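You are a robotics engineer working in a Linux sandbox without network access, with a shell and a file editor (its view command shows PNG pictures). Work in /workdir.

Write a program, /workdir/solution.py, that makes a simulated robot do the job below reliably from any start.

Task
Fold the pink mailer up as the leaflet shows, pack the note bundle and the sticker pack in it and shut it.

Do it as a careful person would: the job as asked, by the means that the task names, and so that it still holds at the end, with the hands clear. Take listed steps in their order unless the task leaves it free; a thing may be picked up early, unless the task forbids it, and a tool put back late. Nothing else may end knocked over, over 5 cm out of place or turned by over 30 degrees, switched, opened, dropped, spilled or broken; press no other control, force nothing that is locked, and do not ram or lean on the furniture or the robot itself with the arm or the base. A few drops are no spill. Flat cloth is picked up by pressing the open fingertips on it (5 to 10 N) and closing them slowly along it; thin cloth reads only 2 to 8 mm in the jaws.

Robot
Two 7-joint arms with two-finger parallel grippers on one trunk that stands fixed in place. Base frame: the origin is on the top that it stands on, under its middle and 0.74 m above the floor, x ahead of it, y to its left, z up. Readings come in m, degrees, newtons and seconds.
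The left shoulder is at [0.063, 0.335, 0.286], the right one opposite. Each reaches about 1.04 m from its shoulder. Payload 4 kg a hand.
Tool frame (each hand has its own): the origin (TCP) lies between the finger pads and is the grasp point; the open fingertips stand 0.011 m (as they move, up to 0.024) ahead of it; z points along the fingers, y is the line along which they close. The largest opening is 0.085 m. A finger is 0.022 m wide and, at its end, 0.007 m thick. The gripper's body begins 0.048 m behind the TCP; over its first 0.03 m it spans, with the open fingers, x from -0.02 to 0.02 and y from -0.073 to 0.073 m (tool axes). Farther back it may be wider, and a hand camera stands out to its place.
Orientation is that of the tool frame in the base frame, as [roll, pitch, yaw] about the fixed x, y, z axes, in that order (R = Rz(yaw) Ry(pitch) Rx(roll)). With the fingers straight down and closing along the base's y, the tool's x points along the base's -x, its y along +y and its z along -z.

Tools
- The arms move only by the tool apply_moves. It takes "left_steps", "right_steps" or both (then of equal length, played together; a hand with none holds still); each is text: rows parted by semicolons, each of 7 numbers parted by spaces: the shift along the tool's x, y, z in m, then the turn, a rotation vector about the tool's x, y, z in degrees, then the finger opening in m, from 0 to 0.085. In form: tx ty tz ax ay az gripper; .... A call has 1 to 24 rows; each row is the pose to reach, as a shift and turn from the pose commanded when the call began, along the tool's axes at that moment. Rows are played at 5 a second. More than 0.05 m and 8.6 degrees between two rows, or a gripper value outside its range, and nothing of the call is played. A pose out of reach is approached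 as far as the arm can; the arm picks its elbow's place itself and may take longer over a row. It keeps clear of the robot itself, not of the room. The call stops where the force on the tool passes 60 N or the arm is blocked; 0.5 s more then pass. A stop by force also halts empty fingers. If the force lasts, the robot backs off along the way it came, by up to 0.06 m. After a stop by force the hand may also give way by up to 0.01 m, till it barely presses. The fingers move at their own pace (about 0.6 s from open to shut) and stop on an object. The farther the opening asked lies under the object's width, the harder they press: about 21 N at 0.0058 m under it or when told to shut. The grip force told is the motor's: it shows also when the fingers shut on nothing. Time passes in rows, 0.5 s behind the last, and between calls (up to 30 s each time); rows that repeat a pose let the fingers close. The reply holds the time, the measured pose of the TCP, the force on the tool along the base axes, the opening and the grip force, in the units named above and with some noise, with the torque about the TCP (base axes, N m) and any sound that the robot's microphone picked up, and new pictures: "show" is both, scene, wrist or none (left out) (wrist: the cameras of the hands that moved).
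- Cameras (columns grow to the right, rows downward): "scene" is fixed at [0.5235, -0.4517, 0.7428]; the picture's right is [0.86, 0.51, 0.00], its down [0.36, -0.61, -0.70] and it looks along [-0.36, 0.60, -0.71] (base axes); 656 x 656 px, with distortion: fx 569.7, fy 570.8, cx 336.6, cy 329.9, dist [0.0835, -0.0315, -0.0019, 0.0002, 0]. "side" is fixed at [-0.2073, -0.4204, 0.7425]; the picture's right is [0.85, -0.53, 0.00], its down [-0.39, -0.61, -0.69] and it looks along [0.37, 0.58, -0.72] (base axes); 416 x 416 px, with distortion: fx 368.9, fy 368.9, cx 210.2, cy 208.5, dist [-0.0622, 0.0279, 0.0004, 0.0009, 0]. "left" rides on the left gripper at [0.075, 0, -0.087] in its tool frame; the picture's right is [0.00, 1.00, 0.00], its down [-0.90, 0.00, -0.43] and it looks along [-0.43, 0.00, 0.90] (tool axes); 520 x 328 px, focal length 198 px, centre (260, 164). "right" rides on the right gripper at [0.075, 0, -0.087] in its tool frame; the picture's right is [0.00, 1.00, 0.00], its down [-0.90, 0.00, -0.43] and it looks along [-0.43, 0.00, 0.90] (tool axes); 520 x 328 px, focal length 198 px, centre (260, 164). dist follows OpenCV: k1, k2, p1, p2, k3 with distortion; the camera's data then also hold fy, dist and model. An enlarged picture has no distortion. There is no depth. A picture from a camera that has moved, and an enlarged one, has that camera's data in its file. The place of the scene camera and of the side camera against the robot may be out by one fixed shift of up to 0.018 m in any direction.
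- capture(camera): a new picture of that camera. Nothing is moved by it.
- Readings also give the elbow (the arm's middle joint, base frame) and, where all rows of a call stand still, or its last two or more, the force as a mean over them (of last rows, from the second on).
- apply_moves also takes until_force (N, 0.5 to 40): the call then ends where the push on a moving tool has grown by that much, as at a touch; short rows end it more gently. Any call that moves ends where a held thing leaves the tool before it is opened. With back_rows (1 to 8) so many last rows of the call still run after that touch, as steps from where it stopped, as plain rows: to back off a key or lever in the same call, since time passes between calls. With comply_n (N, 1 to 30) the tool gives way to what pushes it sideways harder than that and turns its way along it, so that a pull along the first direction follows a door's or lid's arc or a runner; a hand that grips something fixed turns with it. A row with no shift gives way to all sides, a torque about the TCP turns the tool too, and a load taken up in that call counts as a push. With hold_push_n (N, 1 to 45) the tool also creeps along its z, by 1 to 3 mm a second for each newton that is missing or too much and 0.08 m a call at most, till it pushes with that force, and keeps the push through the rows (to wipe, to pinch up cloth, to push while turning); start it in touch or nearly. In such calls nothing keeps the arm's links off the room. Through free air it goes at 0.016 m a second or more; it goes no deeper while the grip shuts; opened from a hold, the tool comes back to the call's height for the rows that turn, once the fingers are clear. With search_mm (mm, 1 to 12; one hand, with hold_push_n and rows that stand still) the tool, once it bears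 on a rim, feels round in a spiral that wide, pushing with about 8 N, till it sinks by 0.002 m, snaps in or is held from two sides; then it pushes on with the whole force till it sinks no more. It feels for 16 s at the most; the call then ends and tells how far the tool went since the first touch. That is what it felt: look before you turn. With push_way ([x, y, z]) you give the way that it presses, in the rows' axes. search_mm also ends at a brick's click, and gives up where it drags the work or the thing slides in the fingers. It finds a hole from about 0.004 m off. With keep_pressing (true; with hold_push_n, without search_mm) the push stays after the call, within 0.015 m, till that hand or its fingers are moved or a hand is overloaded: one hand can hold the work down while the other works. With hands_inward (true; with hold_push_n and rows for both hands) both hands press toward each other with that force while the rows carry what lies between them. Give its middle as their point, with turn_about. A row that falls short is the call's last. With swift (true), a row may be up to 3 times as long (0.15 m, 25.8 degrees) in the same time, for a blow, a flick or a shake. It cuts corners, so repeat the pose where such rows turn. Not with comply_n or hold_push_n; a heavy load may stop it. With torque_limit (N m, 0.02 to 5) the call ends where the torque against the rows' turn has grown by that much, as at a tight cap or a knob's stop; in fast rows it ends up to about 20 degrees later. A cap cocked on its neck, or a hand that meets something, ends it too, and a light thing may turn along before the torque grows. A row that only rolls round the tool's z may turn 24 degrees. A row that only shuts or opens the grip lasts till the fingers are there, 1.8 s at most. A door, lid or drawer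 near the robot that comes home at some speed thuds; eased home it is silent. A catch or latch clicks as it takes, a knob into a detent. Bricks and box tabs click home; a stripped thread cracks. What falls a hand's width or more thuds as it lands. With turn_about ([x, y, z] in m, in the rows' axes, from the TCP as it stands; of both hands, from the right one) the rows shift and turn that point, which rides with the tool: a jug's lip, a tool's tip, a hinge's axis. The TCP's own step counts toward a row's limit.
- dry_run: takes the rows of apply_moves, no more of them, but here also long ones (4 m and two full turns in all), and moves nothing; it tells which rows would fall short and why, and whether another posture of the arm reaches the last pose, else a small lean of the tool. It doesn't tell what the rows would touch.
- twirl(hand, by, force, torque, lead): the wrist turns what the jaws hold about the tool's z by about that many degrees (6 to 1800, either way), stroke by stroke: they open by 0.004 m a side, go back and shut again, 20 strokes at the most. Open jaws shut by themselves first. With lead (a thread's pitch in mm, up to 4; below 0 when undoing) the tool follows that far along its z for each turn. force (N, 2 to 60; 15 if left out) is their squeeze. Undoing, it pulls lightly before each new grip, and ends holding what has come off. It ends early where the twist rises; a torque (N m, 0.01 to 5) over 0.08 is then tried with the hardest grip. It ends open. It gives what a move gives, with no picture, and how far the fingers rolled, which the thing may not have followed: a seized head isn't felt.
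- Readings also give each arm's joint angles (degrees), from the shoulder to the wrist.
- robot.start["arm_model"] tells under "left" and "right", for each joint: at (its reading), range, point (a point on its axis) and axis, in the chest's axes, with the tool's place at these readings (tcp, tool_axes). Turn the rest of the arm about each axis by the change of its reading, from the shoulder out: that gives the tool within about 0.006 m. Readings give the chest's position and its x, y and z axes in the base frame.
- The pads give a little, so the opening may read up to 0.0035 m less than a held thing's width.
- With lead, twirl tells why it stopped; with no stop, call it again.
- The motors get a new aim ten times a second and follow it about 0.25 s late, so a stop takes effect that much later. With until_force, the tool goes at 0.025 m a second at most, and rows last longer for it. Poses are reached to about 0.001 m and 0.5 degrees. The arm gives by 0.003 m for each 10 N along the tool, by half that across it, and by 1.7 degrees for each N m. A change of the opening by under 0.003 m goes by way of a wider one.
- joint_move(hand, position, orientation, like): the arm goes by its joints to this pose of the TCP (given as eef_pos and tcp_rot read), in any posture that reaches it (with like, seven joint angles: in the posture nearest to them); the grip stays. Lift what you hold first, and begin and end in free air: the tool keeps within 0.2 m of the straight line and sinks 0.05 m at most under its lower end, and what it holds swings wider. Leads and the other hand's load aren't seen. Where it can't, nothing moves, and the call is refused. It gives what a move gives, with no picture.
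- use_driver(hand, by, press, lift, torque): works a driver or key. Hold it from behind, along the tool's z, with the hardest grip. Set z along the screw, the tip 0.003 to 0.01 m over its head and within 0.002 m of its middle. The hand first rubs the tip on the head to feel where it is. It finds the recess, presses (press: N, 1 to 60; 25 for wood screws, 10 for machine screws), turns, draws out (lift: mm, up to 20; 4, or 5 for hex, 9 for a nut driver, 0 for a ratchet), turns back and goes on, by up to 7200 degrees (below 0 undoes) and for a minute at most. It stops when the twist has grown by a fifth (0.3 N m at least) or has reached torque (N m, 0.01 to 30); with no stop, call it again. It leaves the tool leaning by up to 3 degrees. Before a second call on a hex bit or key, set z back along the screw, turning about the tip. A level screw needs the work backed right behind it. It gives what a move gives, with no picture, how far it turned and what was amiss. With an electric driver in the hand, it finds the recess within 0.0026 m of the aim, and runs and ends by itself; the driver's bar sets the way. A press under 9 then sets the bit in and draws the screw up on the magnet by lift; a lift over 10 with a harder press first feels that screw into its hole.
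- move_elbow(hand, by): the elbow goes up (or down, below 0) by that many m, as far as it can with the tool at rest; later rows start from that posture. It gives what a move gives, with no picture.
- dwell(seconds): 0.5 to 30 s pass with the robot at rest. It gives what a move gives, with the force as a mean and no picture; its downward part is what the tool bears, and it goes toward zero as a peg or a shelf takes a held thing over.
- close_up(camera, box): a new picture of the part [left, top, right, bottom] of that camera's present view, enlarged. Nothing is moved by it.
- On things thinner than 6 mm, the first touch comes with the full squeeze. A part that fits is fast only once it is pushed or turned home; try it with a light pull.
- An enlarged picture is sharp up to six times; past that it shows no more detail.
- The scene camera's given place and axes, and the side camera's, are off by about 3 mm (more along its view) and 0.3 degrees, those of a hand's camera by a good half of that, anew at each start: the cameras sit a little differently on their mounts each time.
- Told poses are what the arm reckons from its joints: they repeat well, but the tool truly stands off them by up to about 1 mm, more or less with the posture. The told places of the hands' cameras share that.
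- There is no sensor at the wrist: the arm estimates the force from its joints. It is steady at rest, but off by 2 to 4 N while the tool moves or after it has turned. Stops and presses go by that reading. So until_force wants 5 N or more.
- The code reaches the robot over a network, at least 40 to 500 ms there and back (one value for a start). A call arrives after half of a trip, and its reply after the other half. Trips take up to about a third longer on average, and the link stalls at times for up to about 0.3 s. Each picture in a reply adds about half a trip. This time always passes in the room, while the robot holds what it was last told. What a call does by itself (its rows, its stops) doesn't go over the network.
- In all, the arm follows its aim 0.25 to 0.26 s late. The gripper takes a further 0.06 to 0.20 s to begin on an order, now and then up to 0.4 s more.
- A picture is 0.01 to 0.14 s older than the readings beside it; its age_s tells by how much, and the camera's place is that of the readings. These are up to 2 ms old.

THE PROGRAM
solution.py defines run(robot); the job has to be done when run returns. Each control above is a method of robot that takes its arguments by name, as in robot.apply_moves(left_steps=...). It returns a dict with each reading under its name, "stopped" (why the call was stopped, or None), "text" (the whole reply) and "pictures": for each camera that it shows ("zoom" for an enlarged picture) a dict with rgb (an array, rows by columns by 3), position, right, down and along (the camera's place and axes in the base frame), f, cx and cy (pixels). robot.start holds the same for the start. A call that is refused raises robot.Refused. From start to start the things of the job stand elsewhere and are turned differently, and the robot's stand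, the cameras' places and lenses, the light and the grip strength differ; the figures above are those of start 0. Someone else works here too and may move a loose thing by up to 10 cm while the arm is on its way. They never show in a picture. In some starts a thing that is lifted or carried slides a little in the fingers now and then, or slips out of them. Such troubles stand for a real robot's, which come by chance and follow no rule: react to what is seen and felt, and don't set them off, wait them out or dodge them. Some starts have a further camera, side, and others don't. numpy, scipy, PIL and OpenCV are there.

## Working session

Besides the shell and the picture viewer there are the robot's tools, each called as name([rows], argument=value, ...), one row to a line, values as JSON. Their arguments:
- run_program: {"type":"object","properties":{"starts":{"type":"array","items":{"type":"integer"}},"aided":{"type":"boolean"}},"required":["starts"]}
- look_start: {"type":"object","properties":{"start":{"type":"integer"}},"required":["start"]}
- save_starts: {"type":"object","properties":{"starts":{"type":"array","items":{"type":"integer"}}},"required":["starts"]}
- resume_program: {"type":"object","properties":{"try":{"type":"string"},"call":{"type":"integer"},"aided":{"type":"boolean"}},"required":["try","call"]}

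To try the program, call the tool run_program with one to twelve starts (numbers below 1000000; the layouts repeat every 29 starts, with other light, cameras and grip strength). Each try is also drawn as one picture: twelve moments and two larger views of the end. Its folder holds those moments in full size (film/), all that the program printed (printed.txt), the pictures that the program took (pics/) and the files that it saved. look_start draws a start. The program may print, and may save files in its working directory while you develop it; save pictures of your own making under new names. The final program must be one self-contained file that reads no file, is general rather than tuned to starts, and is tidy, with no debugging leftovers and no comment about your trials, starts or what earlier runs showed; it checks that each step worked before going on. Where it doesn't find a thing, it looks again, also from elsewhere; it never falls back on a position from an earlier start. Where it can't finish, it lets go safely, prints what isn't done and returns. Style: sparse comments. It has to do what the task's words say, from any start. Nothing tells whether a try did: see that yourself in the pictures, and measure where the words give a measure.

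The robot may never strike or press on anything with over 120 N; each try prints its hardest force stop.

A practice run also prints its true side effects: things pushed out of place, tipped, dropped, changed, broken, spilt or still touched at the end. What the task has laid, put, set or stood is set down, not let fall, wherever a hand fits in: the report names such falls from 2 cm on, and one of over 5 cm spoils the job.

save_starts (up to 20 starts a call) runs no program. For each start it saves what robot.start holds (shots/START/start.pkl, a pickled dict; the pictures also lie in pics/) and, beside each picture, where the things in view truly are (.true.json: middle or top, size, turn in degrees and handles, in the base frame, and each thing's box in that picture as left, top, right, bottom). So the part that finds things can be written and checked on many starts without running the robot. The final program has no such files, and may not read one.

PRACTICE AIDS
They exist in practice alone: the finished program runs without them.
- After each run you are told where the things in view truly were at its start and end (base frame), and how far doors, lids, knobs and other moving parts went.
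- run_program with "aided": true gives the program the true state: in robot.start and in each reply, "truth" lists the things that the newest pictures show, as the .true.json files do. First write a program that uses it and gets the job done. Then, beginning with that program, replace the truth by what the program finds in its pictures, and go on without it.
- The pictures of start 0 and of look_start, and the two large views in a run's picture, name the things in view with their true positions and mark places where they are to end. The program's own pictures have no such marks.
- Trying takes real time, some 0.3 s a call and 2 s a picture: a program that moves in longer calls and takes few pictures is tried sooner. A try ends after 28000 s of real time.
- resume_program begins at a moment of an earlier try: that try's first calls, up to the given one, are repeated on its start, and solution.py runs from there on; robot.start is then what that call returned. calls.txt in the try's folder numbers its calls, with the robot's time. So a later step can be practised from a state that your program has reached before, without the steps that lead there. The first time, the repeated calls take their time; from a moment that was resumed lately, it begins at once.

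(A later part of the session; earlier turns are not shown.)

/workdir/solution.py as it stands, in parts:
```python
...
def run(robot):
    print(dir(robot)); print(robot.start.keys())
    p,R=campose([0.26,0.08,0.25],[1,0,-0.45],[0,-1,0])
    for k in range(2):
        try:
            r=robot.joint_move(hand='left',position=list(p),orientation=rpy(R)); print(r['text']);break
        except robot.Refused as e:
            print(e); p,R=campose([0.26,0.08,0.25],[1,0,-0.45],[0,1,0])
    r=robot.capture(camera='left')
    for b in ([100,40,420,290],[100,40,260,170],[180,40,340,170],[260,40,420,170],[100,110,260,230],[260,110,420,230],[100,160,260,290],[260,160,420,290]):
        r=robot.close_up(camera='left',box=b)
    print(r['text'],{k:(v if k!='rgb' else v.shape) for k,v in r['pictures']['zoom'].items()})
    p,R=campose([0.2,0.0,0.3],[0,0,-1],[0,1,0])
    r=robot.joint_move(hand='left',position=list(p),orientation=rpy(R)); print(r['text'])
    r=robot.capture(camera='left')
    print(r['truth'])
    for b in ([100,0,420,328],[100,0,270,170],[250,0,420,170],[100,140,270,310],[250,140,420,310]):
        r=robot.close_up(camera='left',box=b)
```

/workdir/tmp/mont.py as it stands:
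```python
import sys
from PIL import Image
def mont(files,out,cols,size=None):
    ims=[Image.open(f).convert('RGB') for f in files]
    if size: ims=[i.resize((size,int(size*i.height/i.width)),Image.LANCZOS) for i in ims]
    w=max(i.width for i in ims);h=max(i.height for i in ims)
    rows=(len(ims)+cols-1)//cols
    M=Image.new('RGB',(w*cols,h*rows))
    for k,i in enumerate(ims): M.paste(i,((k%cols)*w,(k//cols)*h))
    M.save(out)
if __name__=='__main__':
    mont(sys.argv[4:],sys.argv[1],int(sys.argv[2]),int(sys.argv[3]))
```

View /workdir/tmp/m.png

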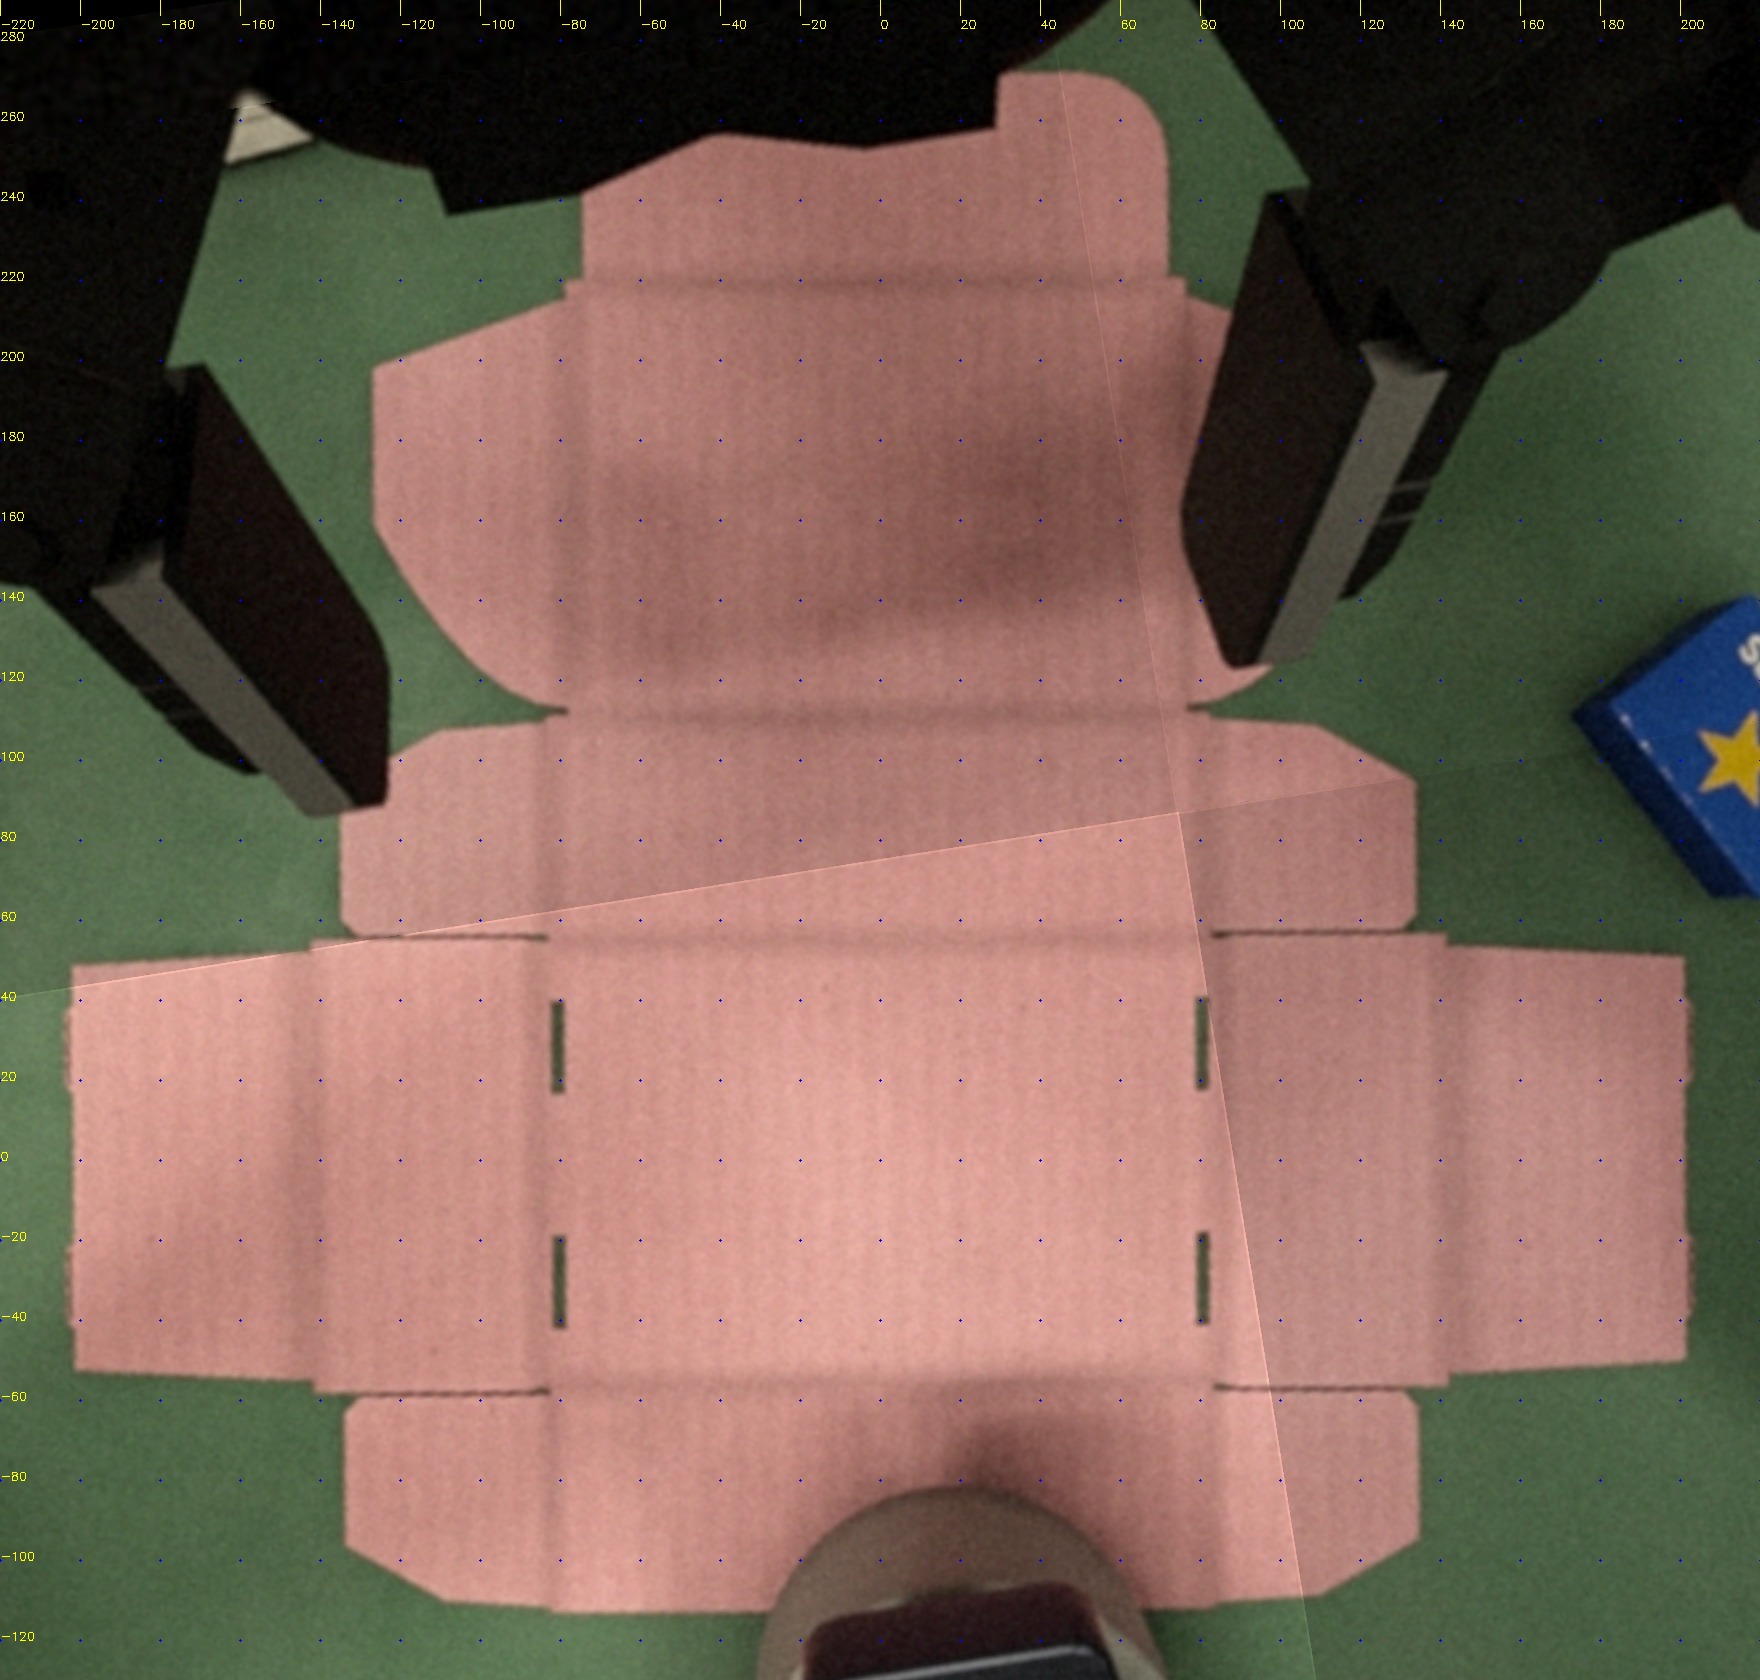

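```bash
cd /workdir
mkdir -p src exp; cat > src/base.py <<'E'
import numpy as np
import cv2
from scipy.spatial.transform import Rotation as Rot

HANDS = ('left', 'right')
X, Y, Z = np.eye(3)
OPEN = 0.085
CAM_AT = np.array([0.075, 0.0, -0.087])
CAM_AXES = np.array([[0, 1, 0], [-0.902, 0, -0.431], [-0.431, 0, 0.902]]).T


def unit(v):
    v = np.asarray(v, float)
    return v / np.linalg.norm(v)


def rot(axis, deg):
    x, y, z = unit(axis)
    a = np.radians(deg)
    k = np.array([[0, -z, y], [z, 0, -x], [-y, x, 0]])
    return np.eye(3) + np.sin(a) * k + (1 - np.cos(a)) * k @ k


def tip_ahead(width):
    """How far the fingertips stand ahead of the TCP at this opening."""
    return float(np.sqrt(0.0571 ** 2 - (width / 2 - 0.0053) ** 2) - 0.0326)


def axes(z, y):
    z = unit(z)
    y = unit(y - z * np.dot(y, z))
    return np.array([np.cross(y, z), y, z]).T


def camera_pose(place, along, right):
    along = unit(along)
    right = unit(right - along * np.dot(right, along))
    R = Rot.from_matrix(np.array([right, np.cross(along, right), along]).T @ CAM_AXES.T).as_matrix()
    return np.asarray(place) - R @ CAM_AT, R


class Chain:
    """Kinematics of one arm."""

    def __init__(self, model, chest):
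        self.at = np.array(model['at'], float)
        self.range = np.array(model['range'], float)
        self.points = np.array(model['point']) + chest
        self.axes = np.array([unit(a) for a in model['axis']])
        self.tcp = np.array(model['tcp']) + chest
        self.tool = np.array(model['tool_axes']).T

    def forward(self, q):
        R, t = np.eye(3), np.zeros(3)
        points, dirs = [], []
        for p, a, d in zip(self.points, self.axes, q - self.at):
            points.append(R @ p + t)
            dirs.append(R @ a)
            S = rot(a, d)
            R, t = R @ S, R @ (p - S @ p) + t
        return R @ self.tcp + t, R @ self.tool, np.array(points), np.array(dirs)

    def solve(self, p, R, q, rounds=40):
        q = np.array(q, float)
        for _ in range(rounds):
            p0, R0, points, dirs = self.forward(q)
            err = np.r_[p - p0, 0.3 * Rot.from_matrix(R @ R0.T).as_rotvec()]
            if np.linalg.norm(err) < 5e-4:
                return q
            J = np.r_[np.cross(dirs, p0 - points).T, 0.3 * dirs.T]
            step = np.degrees(J.T @ np.linalg.solve(J @ J.T + 2e-4 * np.eye(6), err))
            q += step * min(1.0, 25 / np.abs(step).max())
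        return None
E
cat > src/dev.py <<'E'
import pickle, json
from PIL import Image
np.set_printoptions(precision=4,suppress=True,linewidth=200)
LOG=open('log.txt','w')
def log(*a):
    print(*a,file=LOG); LOG.flush()
class Dev:
    def __init__(s,robot):
        s.robot=robot; s.r=robot.start; s.cmd={}; s.g={}; s.T={}
        s.note(s.r)
        for h in HANDS: s.cmd[h]=s.pose(h); s.g[h]=min(OPEN,max(0,s.r[h+'_width']))
    def note(s,r):
        if 'left_eef_pos' in r: s.r=r
        s.last=r
        for t in r.get('truth',[]): s.T[t['name'].replace('pink mailer ','')]=t
        return r
    def pose(s,h): return np.array(s.r[h+'_eef_pos']),Rot.from_euler('xyz',s.r[h+'_tcp_rot'],degrees=True).as_matrix()
    def F(s,h): return np.array(s.r[h+'_wrist_force'])
    def jm(s,h,p,R,like=None):
        kw={} if like is None else dict(like=list(like))
        s.note(s.robot.joint_move(hand=h,position=[float(v) for v in p],orientation=[float(v) for v in Rot.from_matrix(R).as_euler('xyz',degrees=True)],**kw)); s.cmd[h]=(np.array(p),R)
    def go(s,left=None,right=None,v=0.04,w=8,sync=(),hold=0,**kw):
        paths={h:(x if isinstance(x,list) else [x]) for h,x in (('left',left),('right',right)) if x is not None}
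        for h in sync: s.cmd[h]=s.pose(h)
        n=max(len(x) for x in paths.values()); rows={h:[] for h in paths}; cur={h:(*s.cmd[h],s.g[h]) for h in paths}
        for i in range(n):
            nxt={}; m=1
            for h,x in paths.items():
                t=x[min(i,len(x)-1)]; t=(np.array(t[0],float),t[1],t[2] if len(t)>2 else cur[h][2]); nxt[h]=t
                m=max(m,int(np.ceil(np.linalg.norm(t[0]-cur[h][0])/v)),int(np.ceil(np.degrees(Rot.from_matrix(cur[h][1].T@t[1]).magnitude())/w)))
            for h in paths:
                a,b=cur[h],nxt[h]; rv=Rot.from_matrix(a[1].T@b[1]).as_rotvec()
                for k in range(1,m+1):
                    f=k/m; rows[h].append((a[0]+f*(b[0]-a[0]),a[1]@Rot.from_rotvec(f*rv).as_matrix(),a[2]+f*(b[2]-a[2])))
            cur=nxt
        for h in rows: rows[h]+=[rows[h][-1]]*hold
        N=len(next(iter(rows.values())))
        for i in range(0,N,24):
            args={}
            for h in rows:
                p0,R0=s.cmd[h]
                args[h+'_steps']='; '.join(' '.join('%.5f'%x for x in (*(R0.T@(p-p0)),*Rot.from_matrix(R0.T@R).as_rotvec(degrees=True),g)) for p,R,g in rows[h][i:i+24])
            r=s.note(s.robot.apply_moves(**args,**kw))
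            for h in rows:
                p,R,g=rows[h][i:i+24][-1]; s.cmd[h]=(p,R); s.g[h]=g
            extra=[l for l in r['text'].split('\n') if not l.startswith(('left_','right_','chest','time_s'))]
            if extra: log('   >>',extra)
            if r['stopped'] or 'hold_push_n' in kw:
                for h in rows: s.cmd[h]=s.pose(h)
            if r['stopped']: break
        return r
    def tip(s,h):
        p,R=s.pose(h); return p+R[:,2]*tip_ahead(s.r[h+'_width'])
    def frame(s):
        t=s.T['pink mailer']; return np.array([*t['centre'][:2],0]),rot(Z,t['yaw'])
    def st(s,tag,hands=HANDS):
        ang={''.join(w[0] for w in t['name'].split()[2:]):t['now'] for t in s.last.get('truth',[]) if 'now' in t and abs(t['now'])>0.4}
        m=s.T.get('pink mailer',{})
        log(tag,'t%.0f'%s.r['time_s'],*[f"{h[0]} {np.round(s.tip(h)*1000,1)} F{s.F(h)} w{s.r[h+'_width']*1000:.1f}" for h in hands],m.get('centre'),m.get('yaw'),m.get('tilt'),ang)
    def shot(s,cam,at=None,size=0.15):
        if at is None: return s.note(s.robot.capture(camera=cam))['pictures'][cam]
        if cam in HANDS:
            p,R=s.pose(cam); A=R@CAM_AXES; c=dict(position=p+R@CAM_AT,right=A[:,0],down=A[:,1],along=A[:,2],f=197.8,cx=260,cy=164); W,H=520,328
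        else:
            if not hasattr(s,'cams'): s.cams=dict(s.robot.start.get('pictures') or {})
            if cam not in s.cams: s.cams[cam]=s.shot(cam)
            c=s.cams[cam]; H,W=c['rgb'].shape[:2]
        d=np.array(at)-c['position']; z=d@c['along']; u=c['f']*(d@c['right'])/z+c['cx']; v=c['f']*(d@c['down'])/z+c['cy']; r=c['f']*size/z
        return s.note(s.robot.close_up(camera=cam,box=[int(max(0,u-r)),int(max(0,v-r)),int(min(W,u+r)),int(min(H,v+r))]))['pictures']['zoom']
def at_tip(tip,R,g=0.0): return (np.array(tip)-R[:,2]*tip_ahead(g),R,g)
E
cat > mk.sh <<'E'
#!/bin/bash
cat src/base.py src/dev.py "$@" > solution.py
E
chmod +x mk.sh
cat > exp/e1.py <<'E'
def run(robot):
    d=Dev(robot)
    d.jm('right',*camera_pose([0.35,-0.22,0.33],Y,X)); log(d.r['text'])
    for y in (X,-Y):
        d.jm('left',[0.35,0.18,0.25],axes(-Z,y)); log(d.r['text'])
        for g in (OPEN,0.04,0):
            d.go(left=(*d.cmd['left'],g),hold=4)
            d.shot('right',[0.35,0.18,0.34],0.13)
        d.shot('right',[0.35,0.18,0.27],0.06)
    d.jm('right',*camera_pose([0.3,-0.18,0.3],[-0.3,0.18,0],[0.18,0.3,0])); d.shot('right')
    d.jm('right',*camera_pose([0.0,-0.2,0.2],[0,1,-0.7],X)); d.shot('right')
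E
./mk.sh exp/e1.py
```

```text
(no output)
```

run_program(starts=[6], aided=true)

```text
start 6: the program crashed; ended at 0 s after 1 calls; force stops 0; side effects: none; picture: runs/004_start6/film.png
truly, at the start (base frame, m): pink mailer middle [0.279, 0.023, 0.001], turned 69.0 degrees; note bundle middle [0.199, -0.245, 0.009], turned 1.0 degrees; pink mailer inside top [0.275, 0.024, 0.002], turned 69.0 degrees; sticker pack middle [0.155, 0.344, 0.009], turned 3.0 degrees; pink mailer left front ear middle [0.318, -0.108, 0.001], turned to -0.0 degrees (shut 90.0, open 0.0); pink mailer front wall middle [0.358, -0.007, 0.001], turned to 0.0 degrees (shut 90.0, open 0.0); pink mailer right inner wall middle [0.342, 0.187, 0.001], turned to 0.0 degrees (shut 90.0, open 0.0); pink mailer right wall top middle [0.331, 0.158, 0.001], turned to 0.0 degrees (shut 90.0, open 0.0); pink mailer right front ear middle [0.395, 0.094, 0.001], turned to -0.0 degrees (shut 90.0, open 0.0); pink mailer left outer wall middle [0.238, -0.084, 0.001], turned to -0.0 degrees (shut 90.0, open 0.0); pink mailer left wall top middle [0.227, -0.113, 0.001], turned to 0.0 degrees (shut 90.0, open 0.0); pink mailer right outer wall middle [0.32, 0.13, 0.001], turned to -0.0 degrees (shut 90.0, open 0.0); pink mailer left inner wall middle [0.216, -0.141, 0.001], turned to 0.0 degrees (shut 90.0, open 0.0); pink mailer right back ear middle [0.241, 0.154, 0.001], turned to 0.0 degrees (shut 90.0, open 0.0); pink mailer left back ear middle [0.163, -0.048, 0.001], turned to 0.0 degrees (shut 90.0, open 0.0); pink mailer back wall middle [0.2, 0.053, 0.001], turned to -0.0 degrees (shut 90.0, open 0.0)
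truly, at the end (base frame, m): pink mailer middle [0.279, 0.023, 0.001], turned 69.0 degrees; note bundle middle [0.199, -0.245, 0.009], turned 1.0 degrees; pink mailer inside top [0.275, 0.024, 0.002], turned 69.0 degrees; sticker pack middle [0.155, 0.344, 0.009], turned 3.0 degrees; pink mailer left front ear middle [0.318, -0.108, 0.001], turned to -0.0 degrees (shut 90.0, open 0.0); pink mailer front wall middle [0.358, -0.007, 0.001], turned to 0.0 degrees (shut 90.0, open 0.0); pink mailer right inner wall middle [0.342, 0.187, 0.001], turned to 0.0 degrees (shut 90.0, open 0.0); pink mailer right wall top middle [0.331, 0.158, 0.001], turned to 0.0 degrees (shut 90.0, open 0.0); pink mailer right front ear middle [0.395, 0.094, 0.001], turned to -0.0 degrees (shut 90.0, open 0.0); pink mailer left outer wall middle [0.238, -0.084, 0.001], turned to -0.0 degrees (shut 90.0, open 0.0); pink mailer left wall top middle [0.227, -0.113, 0.001], turned to 0.0 degrees (shut 90.0, open 0.0); pink mailer right outer wall middle [0.32, 0.13, 0.001], turned to -0.0 degrees (shut 90.0, open 0.0); pink mailer left inner wall middle [0.216, -0.141, 0.001], turned to 0.0 degrees (shut 90.0, open 0.0); pink mailer right back ear middle [0.241, 0.154, 0.001], turned to 0.0 degrees (shut 90.0, open 0.0); pink mailer left back ear middle [0.163, -0.048, 0.001], turned to 0.0 degrees (shut 90.0, open 0.0); pink mailer back wall middle [0.2, 0.053, 0.001], turned to -0.0 degrees (shut 90.0, open 0.0)
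truly, parts that move: pink mailer left front ear turns from 90 (shut) to 0 (open) degrees: -0 at the start, -0 to -0 on the way, -0 at the end; pink mailer front wall turns from 90 (shut) to 0 (open) degrees: 0 at the start, 0 to 0 on the way, 0 at the end; pink mailer right inner wall turns from 90 (shut) to 0 (open) degrees: 0 at the start, 0 to 0 on the way, 0 at the end; pink mailer right wall top turns from 90 (shut) to 0 (open) degrees: 0 at the start, 0 to 0 on the way, 0 at the end; pink mailer right front ear turns from 90 (shut) to 0 (open) degrees: -0 at the start, -0 to -0 on the way, -0 at the end; pink mailer left outer wall turns from 90 (shut) to 0 (open) degrees: -0 at the start, -0 to -0 on the way, -0 at the end; pink mailer left wall top turns from 90 (shut) to 0 (open) degrees: 0 at the start, 0 to 0 on the way, 0 at the end; pink mailer right outer wall turns from 90 (shut) to 0 (open) degrees: -0 at the start, -0 to -0 on the way, -0 at the end
Traceback (most recent call last):
  File "solution.py", line 146, in run
    d.jm('right',*camera_pose([0.35,-0.22,0.33],Y,X)); log(d.r['text'])
    ~~~~^^^^^^^^^^^^^^^^^^^^^^^^^^^^^^^^^^^^^^^^^^^^^
  File "solution.py", line 94, in jm
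    s.note(s.robot.joint_move(hand=h,position=[float(v) for v in p],orientation=[float(v) for v in Rot.from_matrix(R).as_euler('xyz',degrees=True)],**kw)); s.cmd[h]=(np.array(p),R)
           ~~~~~~~~~~~~~~~~~~^^^^^^^^^^^^^^^^^^^^^^^^^^^^^^^^^^^^^^^^^^^^^^^^^^^^^^^^^^^^^^^^^^^^^^^^^^^^^^^^^^^^^^^^^^^^^^^^^^^^^^^^^^^^^^^^^^^^^^^^^^^^
Refused: it found no way there; nothing moved
```

```bash
cd /workdir; cat > exp/e1.py <<'E'
def run(robot):
    d=Dev(robot)
    al=unit([0,1,-0.5]); up=np.cross(X,al)
    c=np.array([0.35,-0.05,0.5])
    p=c+al*0.4-up*0.09
    d.go(left=([0.4,0.35,0.28],d.cmd['left'][1]))
    d.jm('right',*camera_pose(c,al,X)); log(d.r['text'])
    for y in (X,-al):
        d.jm('left',p,axes(-up,y)); log(d.r['text'])
        for g in (OPEN,0.04,0):
            d.go(left=(*d.cmd['left'],g),hold=4)
            d.shot('right',p+up*0.09,0.13)
        d.shot('right',p+up*0.02,0.06)
    d.jm('right',*camera_pose([0.3,-0.1,0.3],[-0.3,0.1,-0.25],[-0.1,-0.3,0])); d.shot('right')
    d.jm('right',*camera_pose([0.0,-0.16,0.25],[0,1,-1.2],X)); d.shot('right')
E
./mk.sh exp/e1.py
cat > tmp/last.sh <<'E'
#!/bin/bash
# log of the newest run and a montage of its pictures
cd /workdir; R=$(ls -d runs/* | tail -1); echo $R; cat $R/log.txt 2>/dev/null | cut -c1-${W:-330}
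F=$(ls $R/pics/*.png | grep -v /000_ | tail -${3:-12}); [ -n "$F" ] && python3 tmp/mont.py tmp/m.png ${1:-4} ${2:-400} $F
E
chmod +x tmp/last.sh
```

```text
(no output)
```

run_program(starts=[6], aided=true)

```text
start 6: the program crashed; ended at 47 s after 21 calls; force stops 0; side effects: none; picture: runs/005_start6/film.png
truly, at the start (base frame, m): pink mailer middle [0.279, 0.023, 0.001], turned 69.0 degrees; note bundle middle [0.199, -0.245, 0.009], turned 1.0 degrees; pink mailer inside top [0.275, 0.024, 0.002], turned 69.0 degrees; sticker pack middle [0.155, 0.344, 0.009], turned 3.0 degrees; pink mailer left front ear middle [0.318, -0.108, 0.001], turned to -0.0 degrees (shut 90.0, open 0.0); pink mailer front wall middle [0.358, -0.007, 0.001], turned to 0.0 degrees (shut 90.0, open 0.0); pink mailer right inner wall middle [0.342, 0.187, 0.001], turned to 0.0 degrees (shut 90.0, open 0.0); pink mailer right wall top middle [0.331, 0.158, 0.001], turned to 0.0 degrees (shut 90.0, open 0.0); pink mailer right front ear middle [0.395, 0.094, 0.001], turned to -0.0 degrees (shut 90.0, open 0.0); pink mailer left outer wall middle [0.238, -0.084, 0.001], turned to -0.0 degrees (shut 90.0, open 0.0); pink mailer left wall top middle [0.227, -0.113, 0.001], turned to 0.0 degrees (shut 90.0, open 0.0); pink mailer right outer wall middle [0.32, 0.13, 0.001], turned to -0.0 degrees (shut 90.0, open 0.0); pink mailer left inner wall middle [0.216, -0.141, 0.001], turned to 0.0 degrees (shut 90.0, open 0.0); pink mailer right back ear middle [0.241, 0.154, 0.001], turned to 0.0 degrees (shut 90.0, open 0.0); pink mailer left back ear middle [0.163, -0.048, 0.001], turned to 0.0 degrees (shut 90.0, open 0.0); pink mailer back wall middle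 [0.2, 0.053, 0.001], turned to -0.0 degrees (shut 90.0, open 0.0)
truly, at the end (base frame, m): pink mailer middle [0.279, 0.023, 0.001], turned 69.0 degrees; note bundle middle [0.199, -0.245, 0.009], turned 1.0 degrees; pink mailer inside top [0.275, 0.024, 0.002], turned 69.0 degrees; sticker pack middle [0.155, 0.344, 0.009], turned 3.0 degrees; pink mailer right inner wall middle [0.342, 0.187, 0.001], turned to 0.0 degrees (shut 90.0, open 0.0); pink mailer left back ear middle [0.163, -0.048, 0.001], turned to 0.0 degrees (shut 90.0, open 0.0); pink mailer left outer wall middle [0.238, -0.084, 0.001], turned to -0.0 degrees (shut 90.0, open 0.0); pink mailer left wall top middle [0.227, -0.113, 0.001], turned to 0.0 degrees (shut 90.0, open 0.0); pink mailer right wall top middle [0.331, 0.158, 0.001], turned to 0.0 degrees (shut 90.0, open 0.0); pink mailer left inner wall middle [0.216, -0.141, 0.001], turned to 0.0 degrees (shut 90.0, open 0.0); pink mailer right outer wall middle [0.32, 0.13, 0.001], turned to -0.0 degrees (shut 90.0, open 0.0); pink mailer back wall middle [0.2, 0.053, 0.001], turned to -0.0 degrees (shut 90.0, open 0.0); pink mailer left front ear middle [0.318, -0.108, 0.001], turned to -0.0 degrees (shut 90.0, open 0.0); pink mailer left lid wing middle [0.085, -0.008, 0.001], turned to 0.0 degrees (shut 90.0, open 0.0); pink mailer right back ear middle [0.241, 0.154, 0.001], turned to 0.0 degrees (shut 90.0, open 0.0); pink mailer right front ear middle [0.395, 0.094, 0.001], turned to -0.0 degrees (shut 90.0, open 0.0)
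truly, parts that move: pink mailer left front ear turns from 90 (shut) to 0 (open) degrees: -0 at the start, -0 to -0 on the way, -0 at the end; pink mailer front wall turns from 90 (shut) to 0 (open) degrees: 0 at the start, 0 to 0 on the way, 0 at the end; pink mailer right inner wall turns from 90 (shut) to 0 (open) degrees: 0 at the start, 0 to 0 on the way, 0 at the end; pink mailer right wall top turns from 90 (shut) to 0 (open) degrees: 0 at the start, 0 to 0 on the way, 0 at the end; pink mailer right front ear turns from 90 (shut) to 0 (open) degrees: -0 at the start, -0 to -0 on the way, -0 at the end; pink mailer left outer wall turns from 90 (shut) to 0 (open) degrees: -0 at the start, -0 to -0 on the way, -0 at the end; pink mailer left wall top turns from 90 (shut) to 0 (open) degrees: 0 at the start, 0 to 0 on the way, 0 at the end; pink mailer right outer wall turns from 90 (shut) to 0 (open) degrees: -0 at the start, -0 to -0 on the way, -0 at the end
Traceback (most recent call last):
  File "solution.py", line 158, in run
    d.jm('right',*camera_pose([0.0,-0.16,0.25],[0,1,-1.2],X)); d.shot('right')
    ~~~~^^^^^^^^^^^^^^^^^^^^^^^^^^^^^^^^^^^^^^^^^^^^^^^^^^^^^
  File "solution.py", line 94, in jm
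    s.note(s.robot.joint_move(hand=h,position=[float(v) for v in p],orientation=[float(v) for v in Rot.from_matrix(R).as_euler('xyz',degrees=True)],**kw)); s.cmd[h]=(np.array(p),R)
           ~~~~~~~~~~~~~~~~~~^^^^^^^^^^^^^^^^^^^^^^^^^^^^^^^^^^^^^^^^^^^^^^^^^^^^^^^^^^^^^^^^^^^^^^^^^^^^^^^^^^^^^^^^^^^^^^^^^^^^^^^^^^^^^^^^^^^^^^^^^^^^
Refused: it found no way there; nothing moved
```

```bash
cd /workdir; tmp/last.sh 3 520 | grep -E "runs|left_eef|left_tcp"
```

```text
runs/005_start6
left_eef_pos: [0.4, 0.3497, 0.2799]
left_tcp_rot: [-179.9, 0.1, -180.0]
left_eef_pos: [0.3497, 0.2673, 0.2402]
left_tcp_rot: [179.8, 26.6, 89.8]
left_eef_pos: [0.35, 0.2671, 0.2402]
left_tcp_rot: [153.6, 0.0, 0.1]
```

View /workdir/tmp/m.png

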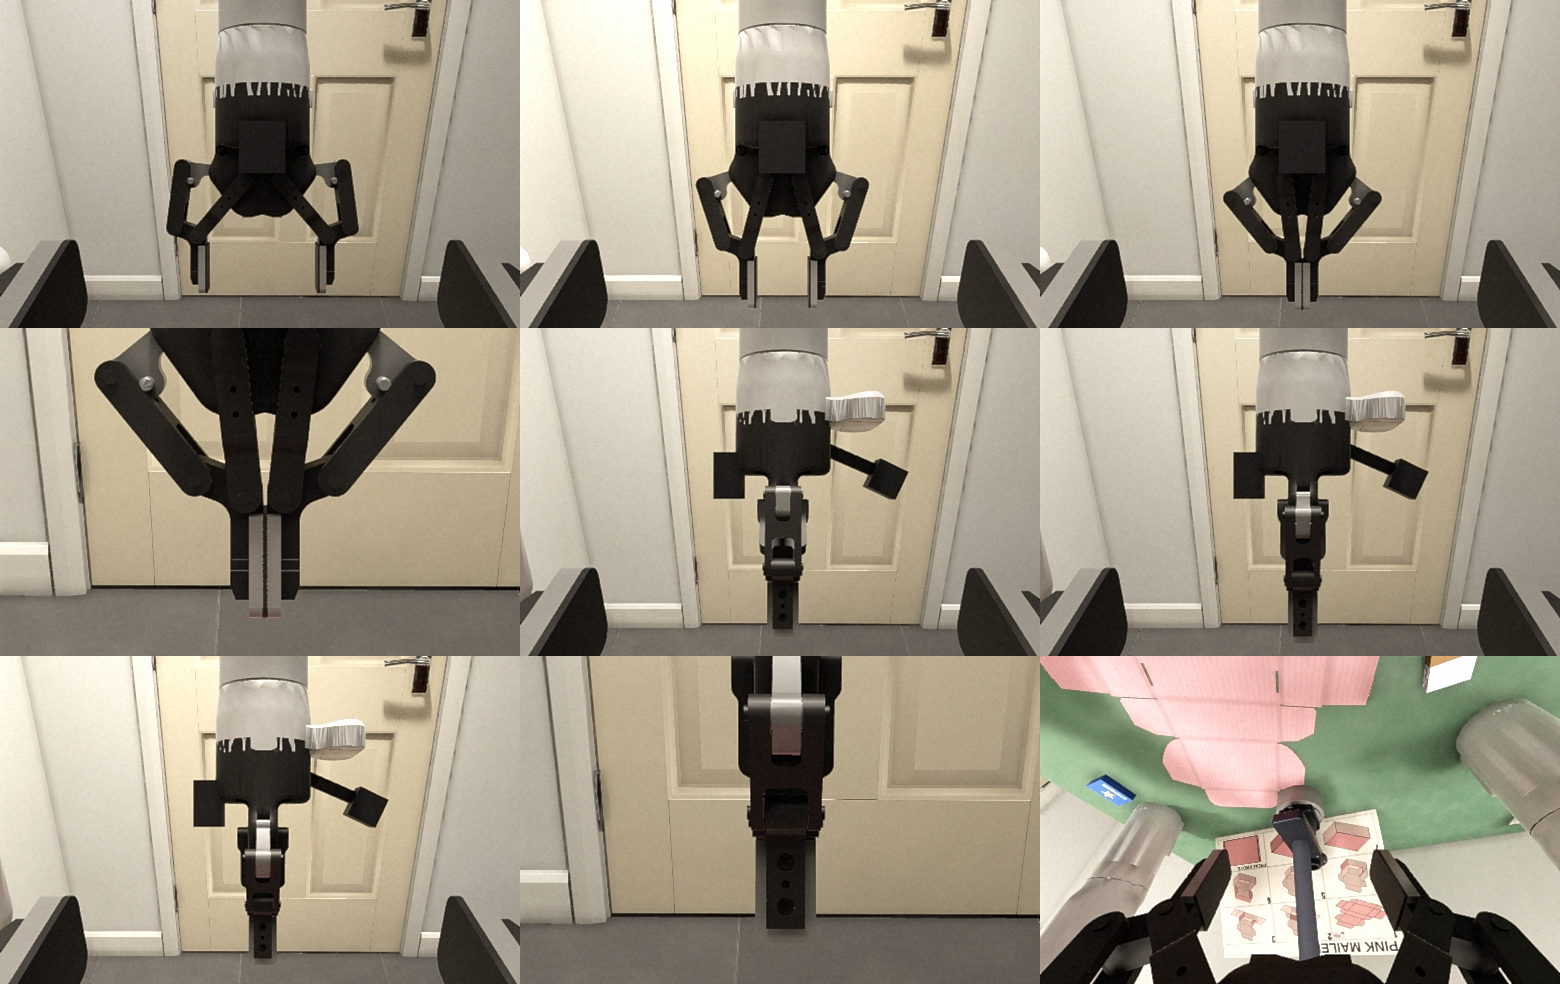

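```bash
cd /workdir
cat > exp/e2.py <<'E'
def run(robot):
    d=Dev(robot)
    c,M=d.frame(); ex,ey=M[:,0],M[:,1]
    W=lambda x,y,z: c+M@np.array([x,y,z])/1000
    RL=rot(ey,25)@axes(-Z,ey)
    if RL[:,0]@ex<0: RL=RL@rot(Z,180)
    RR=axes(-Z,ex)
    if RR[:,0]@ey>0: RR=RR@rot(Z,180)
    d.jm('right',*at_tip(W(-45,-130,150),RR)[:2])
    d.go(left=at_tip(W(65,20,60),RL),right=at_tip(W(-45,-130,30),RR))
    d.go(left=at_tip(W(65,20,15),RL),right=at_tip(W(-45,-130,8),RR),sync=HANDS,hold=3); d.st('over')
    for z in (4,2,1,0,-1,-2,-3):
        d.go(right=at_tip(W(-45,-130,z),RR),hold=3); d.st('z%d'%z,['right'])
    d.go(left=d.cmd['left'],hold=10,hold_push_n=20,keep_pressing=True); d.st('press')
    d.go(right=at_tip(W(-45,-128,0),RR))
    for y in (-125,-124,-123,-122,-121,-120):
        d.go(right=at_tip(W(-45,y,0),RR),hold=2); d.st('y%d'%y)
    def arc(a,r): return at_tip(W(-45,-56-11-r*np.cos(np.radians(a)),r*np.sin(np.radians(a))),RR)
    for a in (3,6,10,15,20,30,40):
        d.go(right=arc(a,53.5),v=0.002); d.shot('scene',W(0,-50,0),0.15) if a in (10,40) else 0; d.st('a%d'%a)
E
./mk.sh exp/e2.py
```

```text
(no output)
```

run_program(starts=[6], aided=true)

```text
start 6: the program ran to its end; ended at 40 s after 27 calls; force stops 0; side effects: none; picture: runs/006_start6/film.png
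truly, at the start (base frame, m): pink mailer middle [0.279, 0.023, 0.001], turned 69.0 degrees; note bundle middle [0.199, -0.245, 0.009], turned 1.0 degrees; pink mailer inside top [0.275, 0.024, 0.002], turned 69.0 degrees; sticker pack middle [0.155, 0.344, 0.009], turned 3.0 degrees; pink mailer left front ear middle [0.318, -0.108, 0.001], turned to -0.0 degrees (shut 90.0, open 0.0); pink mailer front wall middle [0.358, -0.007, 0.001], turned to 0.0 degrees (shut 90.0, open 0.0); pink mailer right inner wall middle [0.342, 0.187, 0.001], turned to 0.0 degrees (shut 90.0, open 0.0); pink mailer right wall top middle [0.331, 0.158, 0.001], turned to 0.0 degrees (shut 90.0, open 0.0); pink mailer right front ear middle [0.395, 0.094, 0.001], turned to -0.0 degrees (shut 90.0, open 0.0); pink mailer left outer wall middle [0.238, -0.084, 0.001], turned to -0.0 degrees (shut 90.0, open 0.0); pink mailer left wall top middle [0.227, -0.113, 0.001], turned to 0.0 degrees (shut 90.0, open 0.0); pink mailer right outer wall middle [0.32, 0.13, 0.001], turned to -0.0 degrees (shut 90.0, open 0.0); pink mailer left inner wall middle [0.216, -0.141, 0.001], turned to 0.0 degrees (shut 90.0, open 0.0); pink mailer right back ear middle [0.241, 0.154, 0.001], turned to 0.0 degrees (shut 90.0, open 0.0); pink mailer left back ear middle [0.163, -0.048, 0.001], turned to 0.0 degrees (shut 90.0, open 0.0); pink mailer back wall middle [0.2, 0.053, 0.001], turned to -0.0 degrees (shut 90.0, open 0.0)
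truly, at the end (base frame, m): pink mailer middle [0.276, 0.024, 0.001], turned 69.0 degrees; note bundle middle [0.199, -0.245, 0.009], turned 1.0 degrees; pink mailer inside top [0.272, 0.026, 0.002], turned 69.0 degrees; sticker pack middle [0.155, 0.344, 0.009], turned 3.0 degrees; pink mailer right outer wall middle [0.318, 0.131, 0.001], turned to 0.0 degrees (shut 90.0, open 0.0); pink mailer front wall middle [0.354, -0.007, 0.001], turned to -0.0 degrees (shut 90.0, open 0.0); pink mailer right back ear middle [0.238, 0.155, 0.001], turned to 0.0 degrees (shut 90.0, open 0.0); pink mailer right wall top middle [0.329, 0.159, 0.001], turned to -0.0 degrees (shut 90.0, open 0.0); pink mailer left front ear middle [0.314, -0.107, 0.001], turned to 0.0 degrees (shut 90.0, open 0.0); pink mailer back wall middle [0.197, 0.055, 0.001], turned to 0.0 degrees (shut 90.0, open 0.0); pink mailer right inner wall middle [0.34, 0.188, 0.001], turned to -0.0 degrees (shut 90.0, open 0.0); pink mailer right front ear middle [0.393, 0.094, 0.001], turned to 0.0 degrees (shut 90.0, open 0.0); pink mailer left outer wall middle [0.234, -0.082, 0.001], turned to 0.0 degrees (shut 90.0, open 0.0); pink mailer right lid wing middle [0.154, 0.178, 0.001], turned to 0.0 degrees (shut 90.0, open 0.0); pink mailer left wall top middle [0.223, -0.111, 0.001], turned to -0.0 degrees (shut 90.0, open 0.0); pink mailer lid middle [0.12, 0.085, 0.001], turned to 0.0 degrees (shut 90.0, open 0.0)
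truly, parts that move: pink mailer left front ear turns from 90 (shut) to 0 (open) degrees: -0 at the start, -0 to -0 on the way, 0 at the end; pink mailer front wall turns from 90 (shut) to 0 (open) degrees: 0 at the start, 0 to 0 on the way, -0 at the end; pink mailer right inner wall turns from 90 (shut) to 0 (open) degrees: 0 at the start, 0 to 0 on the way, -0 at the end; pink mailer right wall top turns from 90 (shut) to 0 (open) degrees: 0 at the start, 0 to 0 on the way, -0 at the end; pink mailer right front ear turns from 90 (shut) to 0 (open) degrees: -0 at the start, -0 to -0 on the way, 0 at the end; pink mailer left outer wall turns from 90 (shut) to 0 (open) degrees: -0 at the start, -0 to -0 on the way, 0 at the end; pink mailer left wall top turns from 90 (shut) to 0 (open) degrees: 0 at the start, 0 to 0 on the way, -0 at the end; pink mailer right outer wall turns from 90 (shut) to 0 (open) degrees: -0 at the start, -0 to -0 on the way, 0 at the end
```

```bash
cd /workdir; tmp/last.sh 2 520
```

```text
runs/006_start6
   >> ["left joints allow a turn about the tool's z of: [0.0, -360.0]", "right joints allow a turn about the tool's z of: [180.0, -300.0]"]
   >> ['left hand out of reach, approached as far as the arm can: row 2 (row 2: joint 6, 7 at its end (1 is at the shoulder); short by 0.009 m and 0.0 degrees)', "left joints allow a turn about the tool's z of: [0.0, -350.0]", "right joints allow a turn about the tool's z of: [180.0, -300.0]"]
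over t14 l [283.   90.9  23.5] F[ 3.3 -3.9 -0.6] w0.0 r [384.6 -65.7   8.4] F[-1.7 -5.6  2.4] w0.0 [0.279, 0.023, 0.001] 69.0 0 {}
   >> ["right joints allow a turn about the tool's z of: [180.0, -300.0]"]
z4 t15 r [384.7 -65.5   3.8] F[-1.5 -4.5  2.3] w0.0 [0.279, 0.023, 0.001] 69.0 0 {}
   >> ["right joints allow a turn about the tool's z of: [180.0, -300.0]"]
z2 t16 r [384.7 -65.6   2. ] F[ 0.7 -7.1  1.3] w0.0 [0.279, 0.023, 0.001] 69.0 0 {}
   >> ["right joints allow a turn about the tool's z of: [180.0, -300.0]"]
z1 t18 r [384.7 -65.4   0.8] F[-1.9 -6.9  1.4] w0.0 [0.279, 0.023, 0.001] 69.0 0 {}
   >> ["right joints allow a turn about the tool's z of: [180.0, -300.0]"]
z0 t19 r [384.6 -65.6  -0.3] F[-1.1 -6.7  0.9] w0.0 [0.279, 0.023, 0.001] 69.0 0 {}
   >> ["right joints allow a turn about the tool's z of: [180.0, -300.0]"]
z-1 t21 r [384.7 -65.3  -0.5] F[-0.3 -4.6  3.4] w0.0 [0.279, 0.023, 0.001] 69.0 0 {}
   >> ["right joints allow a turn about the tool's z of: [180.0, -300.0]"]
z-2 t22 r [384.6 -65.2  -0.5] F[-0.1 -5.   6.3] w0.0 [0.279, 0.023, 0.001] 69.0 0 {}
   >> ["right joints allow a turn about the tool's z of: [180.0, -300.0]"]
z-3 t23 r [384.6 -65.2  -0.5] F[ 0.2 -5.   6.3] w0.0 [0.279, 0.023, 0.001] 69.0 0 {}
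   >> ['left hand out of reach, approached as far as the arm can: row 2 (row 2: joint 6, 7 at its end (1 is at the shoulder); short by 0.0 m and 0.0 degrees)', "left joints allow a turn about the tool's z of: [0.0, -350.0]"]
press t24 l [280.2  87.1  14.4] F[ 3.7 -4.6 -0.4] w0.0 r [384.6 -65.2  -0.5] F[ 0.4 -4.6  6.7] w0.0 [0.279, 0.023, 0.001] 69.0 0 {}
   >> ["right joints allow a turn about the tool's z of: [180.0, -300.0]"]
   >> ["right joints allow a turn about the tool's z of: [180.0, -300.0]"]
y-125 t26 l [280.4  87.2  14.5] F[ 3.3 -4.6  0.4] w0.0 r [380.4 -63.5  -0.4] F[ 1.4 -6.7  0.4] w0.0 [0.279, 0.023, 0.001] 69.0 0 {}
   >> ["right joints allow a turn about the tool's z of: [180.0, -300.0]"]
y-124 t27 l [280.4  87.2  14.5] F[ 3.1 -4.1  0.2] w0.0 r [379.1 -63.1  -0.2] F[ 1.3 -7.3  0.1] w0.0 [0.279, 0.023, 0.001] 69.0 0 {}
   >> ["right joints allow a turn about the tool's z of: [180.0, -300.0]"]
y-123 t28 l [280.4  87.2  14.5] F[ 3.  -4.4  0.2] w0.0 r [378.  -63.5  -0.3] F[-0.5 -5.5  0.8] w0.0 [0.279, 0.023, 0.001] 69.0 0 {}
   >> ["right joints allow a turn about the tool's z of: [180.0, -300.0]"]
y-122 t30 l [280.5  87.2  14.5] F[ 3.1 -4.7  0.3] w0.0 r [377.8 -62.6  -0.5] F[-1.3 -6.9  0.6] w0.0 [0.278, 0.023, 0.001] 69.0 0 {}
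   >> ["right joints allow a turn about the tool's z of: [180.0, -300.0]"]
y-121 t31 l [280.4  87.2  14.5] F[ 2.9 -4.4  0.5] w0.0 r [376.  -62.1  -0.3] F[-0.4 -7.2  0.4] w0.0 [0.276, 0.024, 0.001] 69.0 0 {}
   >> ["right joints allow a turn about the tool's z of: [180.0, -300.0]"]
y-120 t32 l [280.4  87.2  14.5] F[ 3.4 -4.8  0.2] w0.0 r [376.1 -62.2  -0.3] F[ 0.1 -7.3  0.4] w0.0 [0.276, 0.024, 0.001] 69.0 0 {}
   >> ["right joints allow a turn about the tool's z of: [180.0, -300.0]"]
a3 t33 l [280.4  87.2  14.5] F[ 3.4 -4.9 -0.2] w0.0 r [376.2 -62.1   3.2] F[ 0.4 -7.7 -1.6] w0.0 [0.276, 0.024, 0.001] 69.0 0 {}
   >> ["right joints allow a turn about the tool's z of: [180.0, -300.0]"]
a6 t34 l [280.4  87.2  14.5] F[ 3.6 -5.1 -0.4] w0.0 r [375.6 -61.6   5.5] F[-1.1 -7.5  0.5] w0.0 [0.276, 0.024, 0.001] 69.0 0 {}
   >> ["right joints allow a turn about the tool's z of: [180.0, -300.0]"]
a10 t35 l [280.5  87.2  14.5] F[ 3.3 -5.1  0. ] w0.0 r [375.6 -62.    9.3] F[ 0.5 -6.  -3.1] w0.0 [0.276, 0.024, 0.001] 69.0 0 {}
   >> ["right joints allow a turn about the tool's z of: [180.0, -300.0]"]
a15 t36 l [280.4  87.2  14.5] F[ 3.8 -5.1 -0.7] w0.0 r [374.2 -61.6  14.2] F[ 0.6 -7.3  1.6] w0.0 [0.276, 0.024, 0.001] 69.0 0 {}
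   >> ["right joints allow a turn about the tool's z of: [180.0, -300.0]"]
a20 t37 l [280.4  87.2  14.5] F[ 4.  -5.1 -0.3] w0.0 r [372.4 -60.9  18.3] F[-0.3 -5.8  0. ] w0.0 [0.276, 0.024, 0.001] 69.0 0 {}
   >> ["right joints allow a turn about the tool's z of: [180.0, -300.0]"]
a30 t39 l [280.4  87.2  14.5] F[ 4.  -5.3 -0.4] w0.0 r [368.9 -59.8  26.4] F[ 2.  -6.3 -0.7] w0.0 [0.276, 0.024, 0.001] 69.0 0 {}
   >> ["right joints allow a turn about the tool's z of: [180.0, -300.0]"]
a40 t40 l [280.4  87.2  14.5] F[ 3.8 -4.7 -1. ] w0.0 r [364.3 -57.5  34.1] F[-0.5 -5.9 -0.8] w0.0 [0.276, 0.024, 0.001] 69.0 0 {}
```

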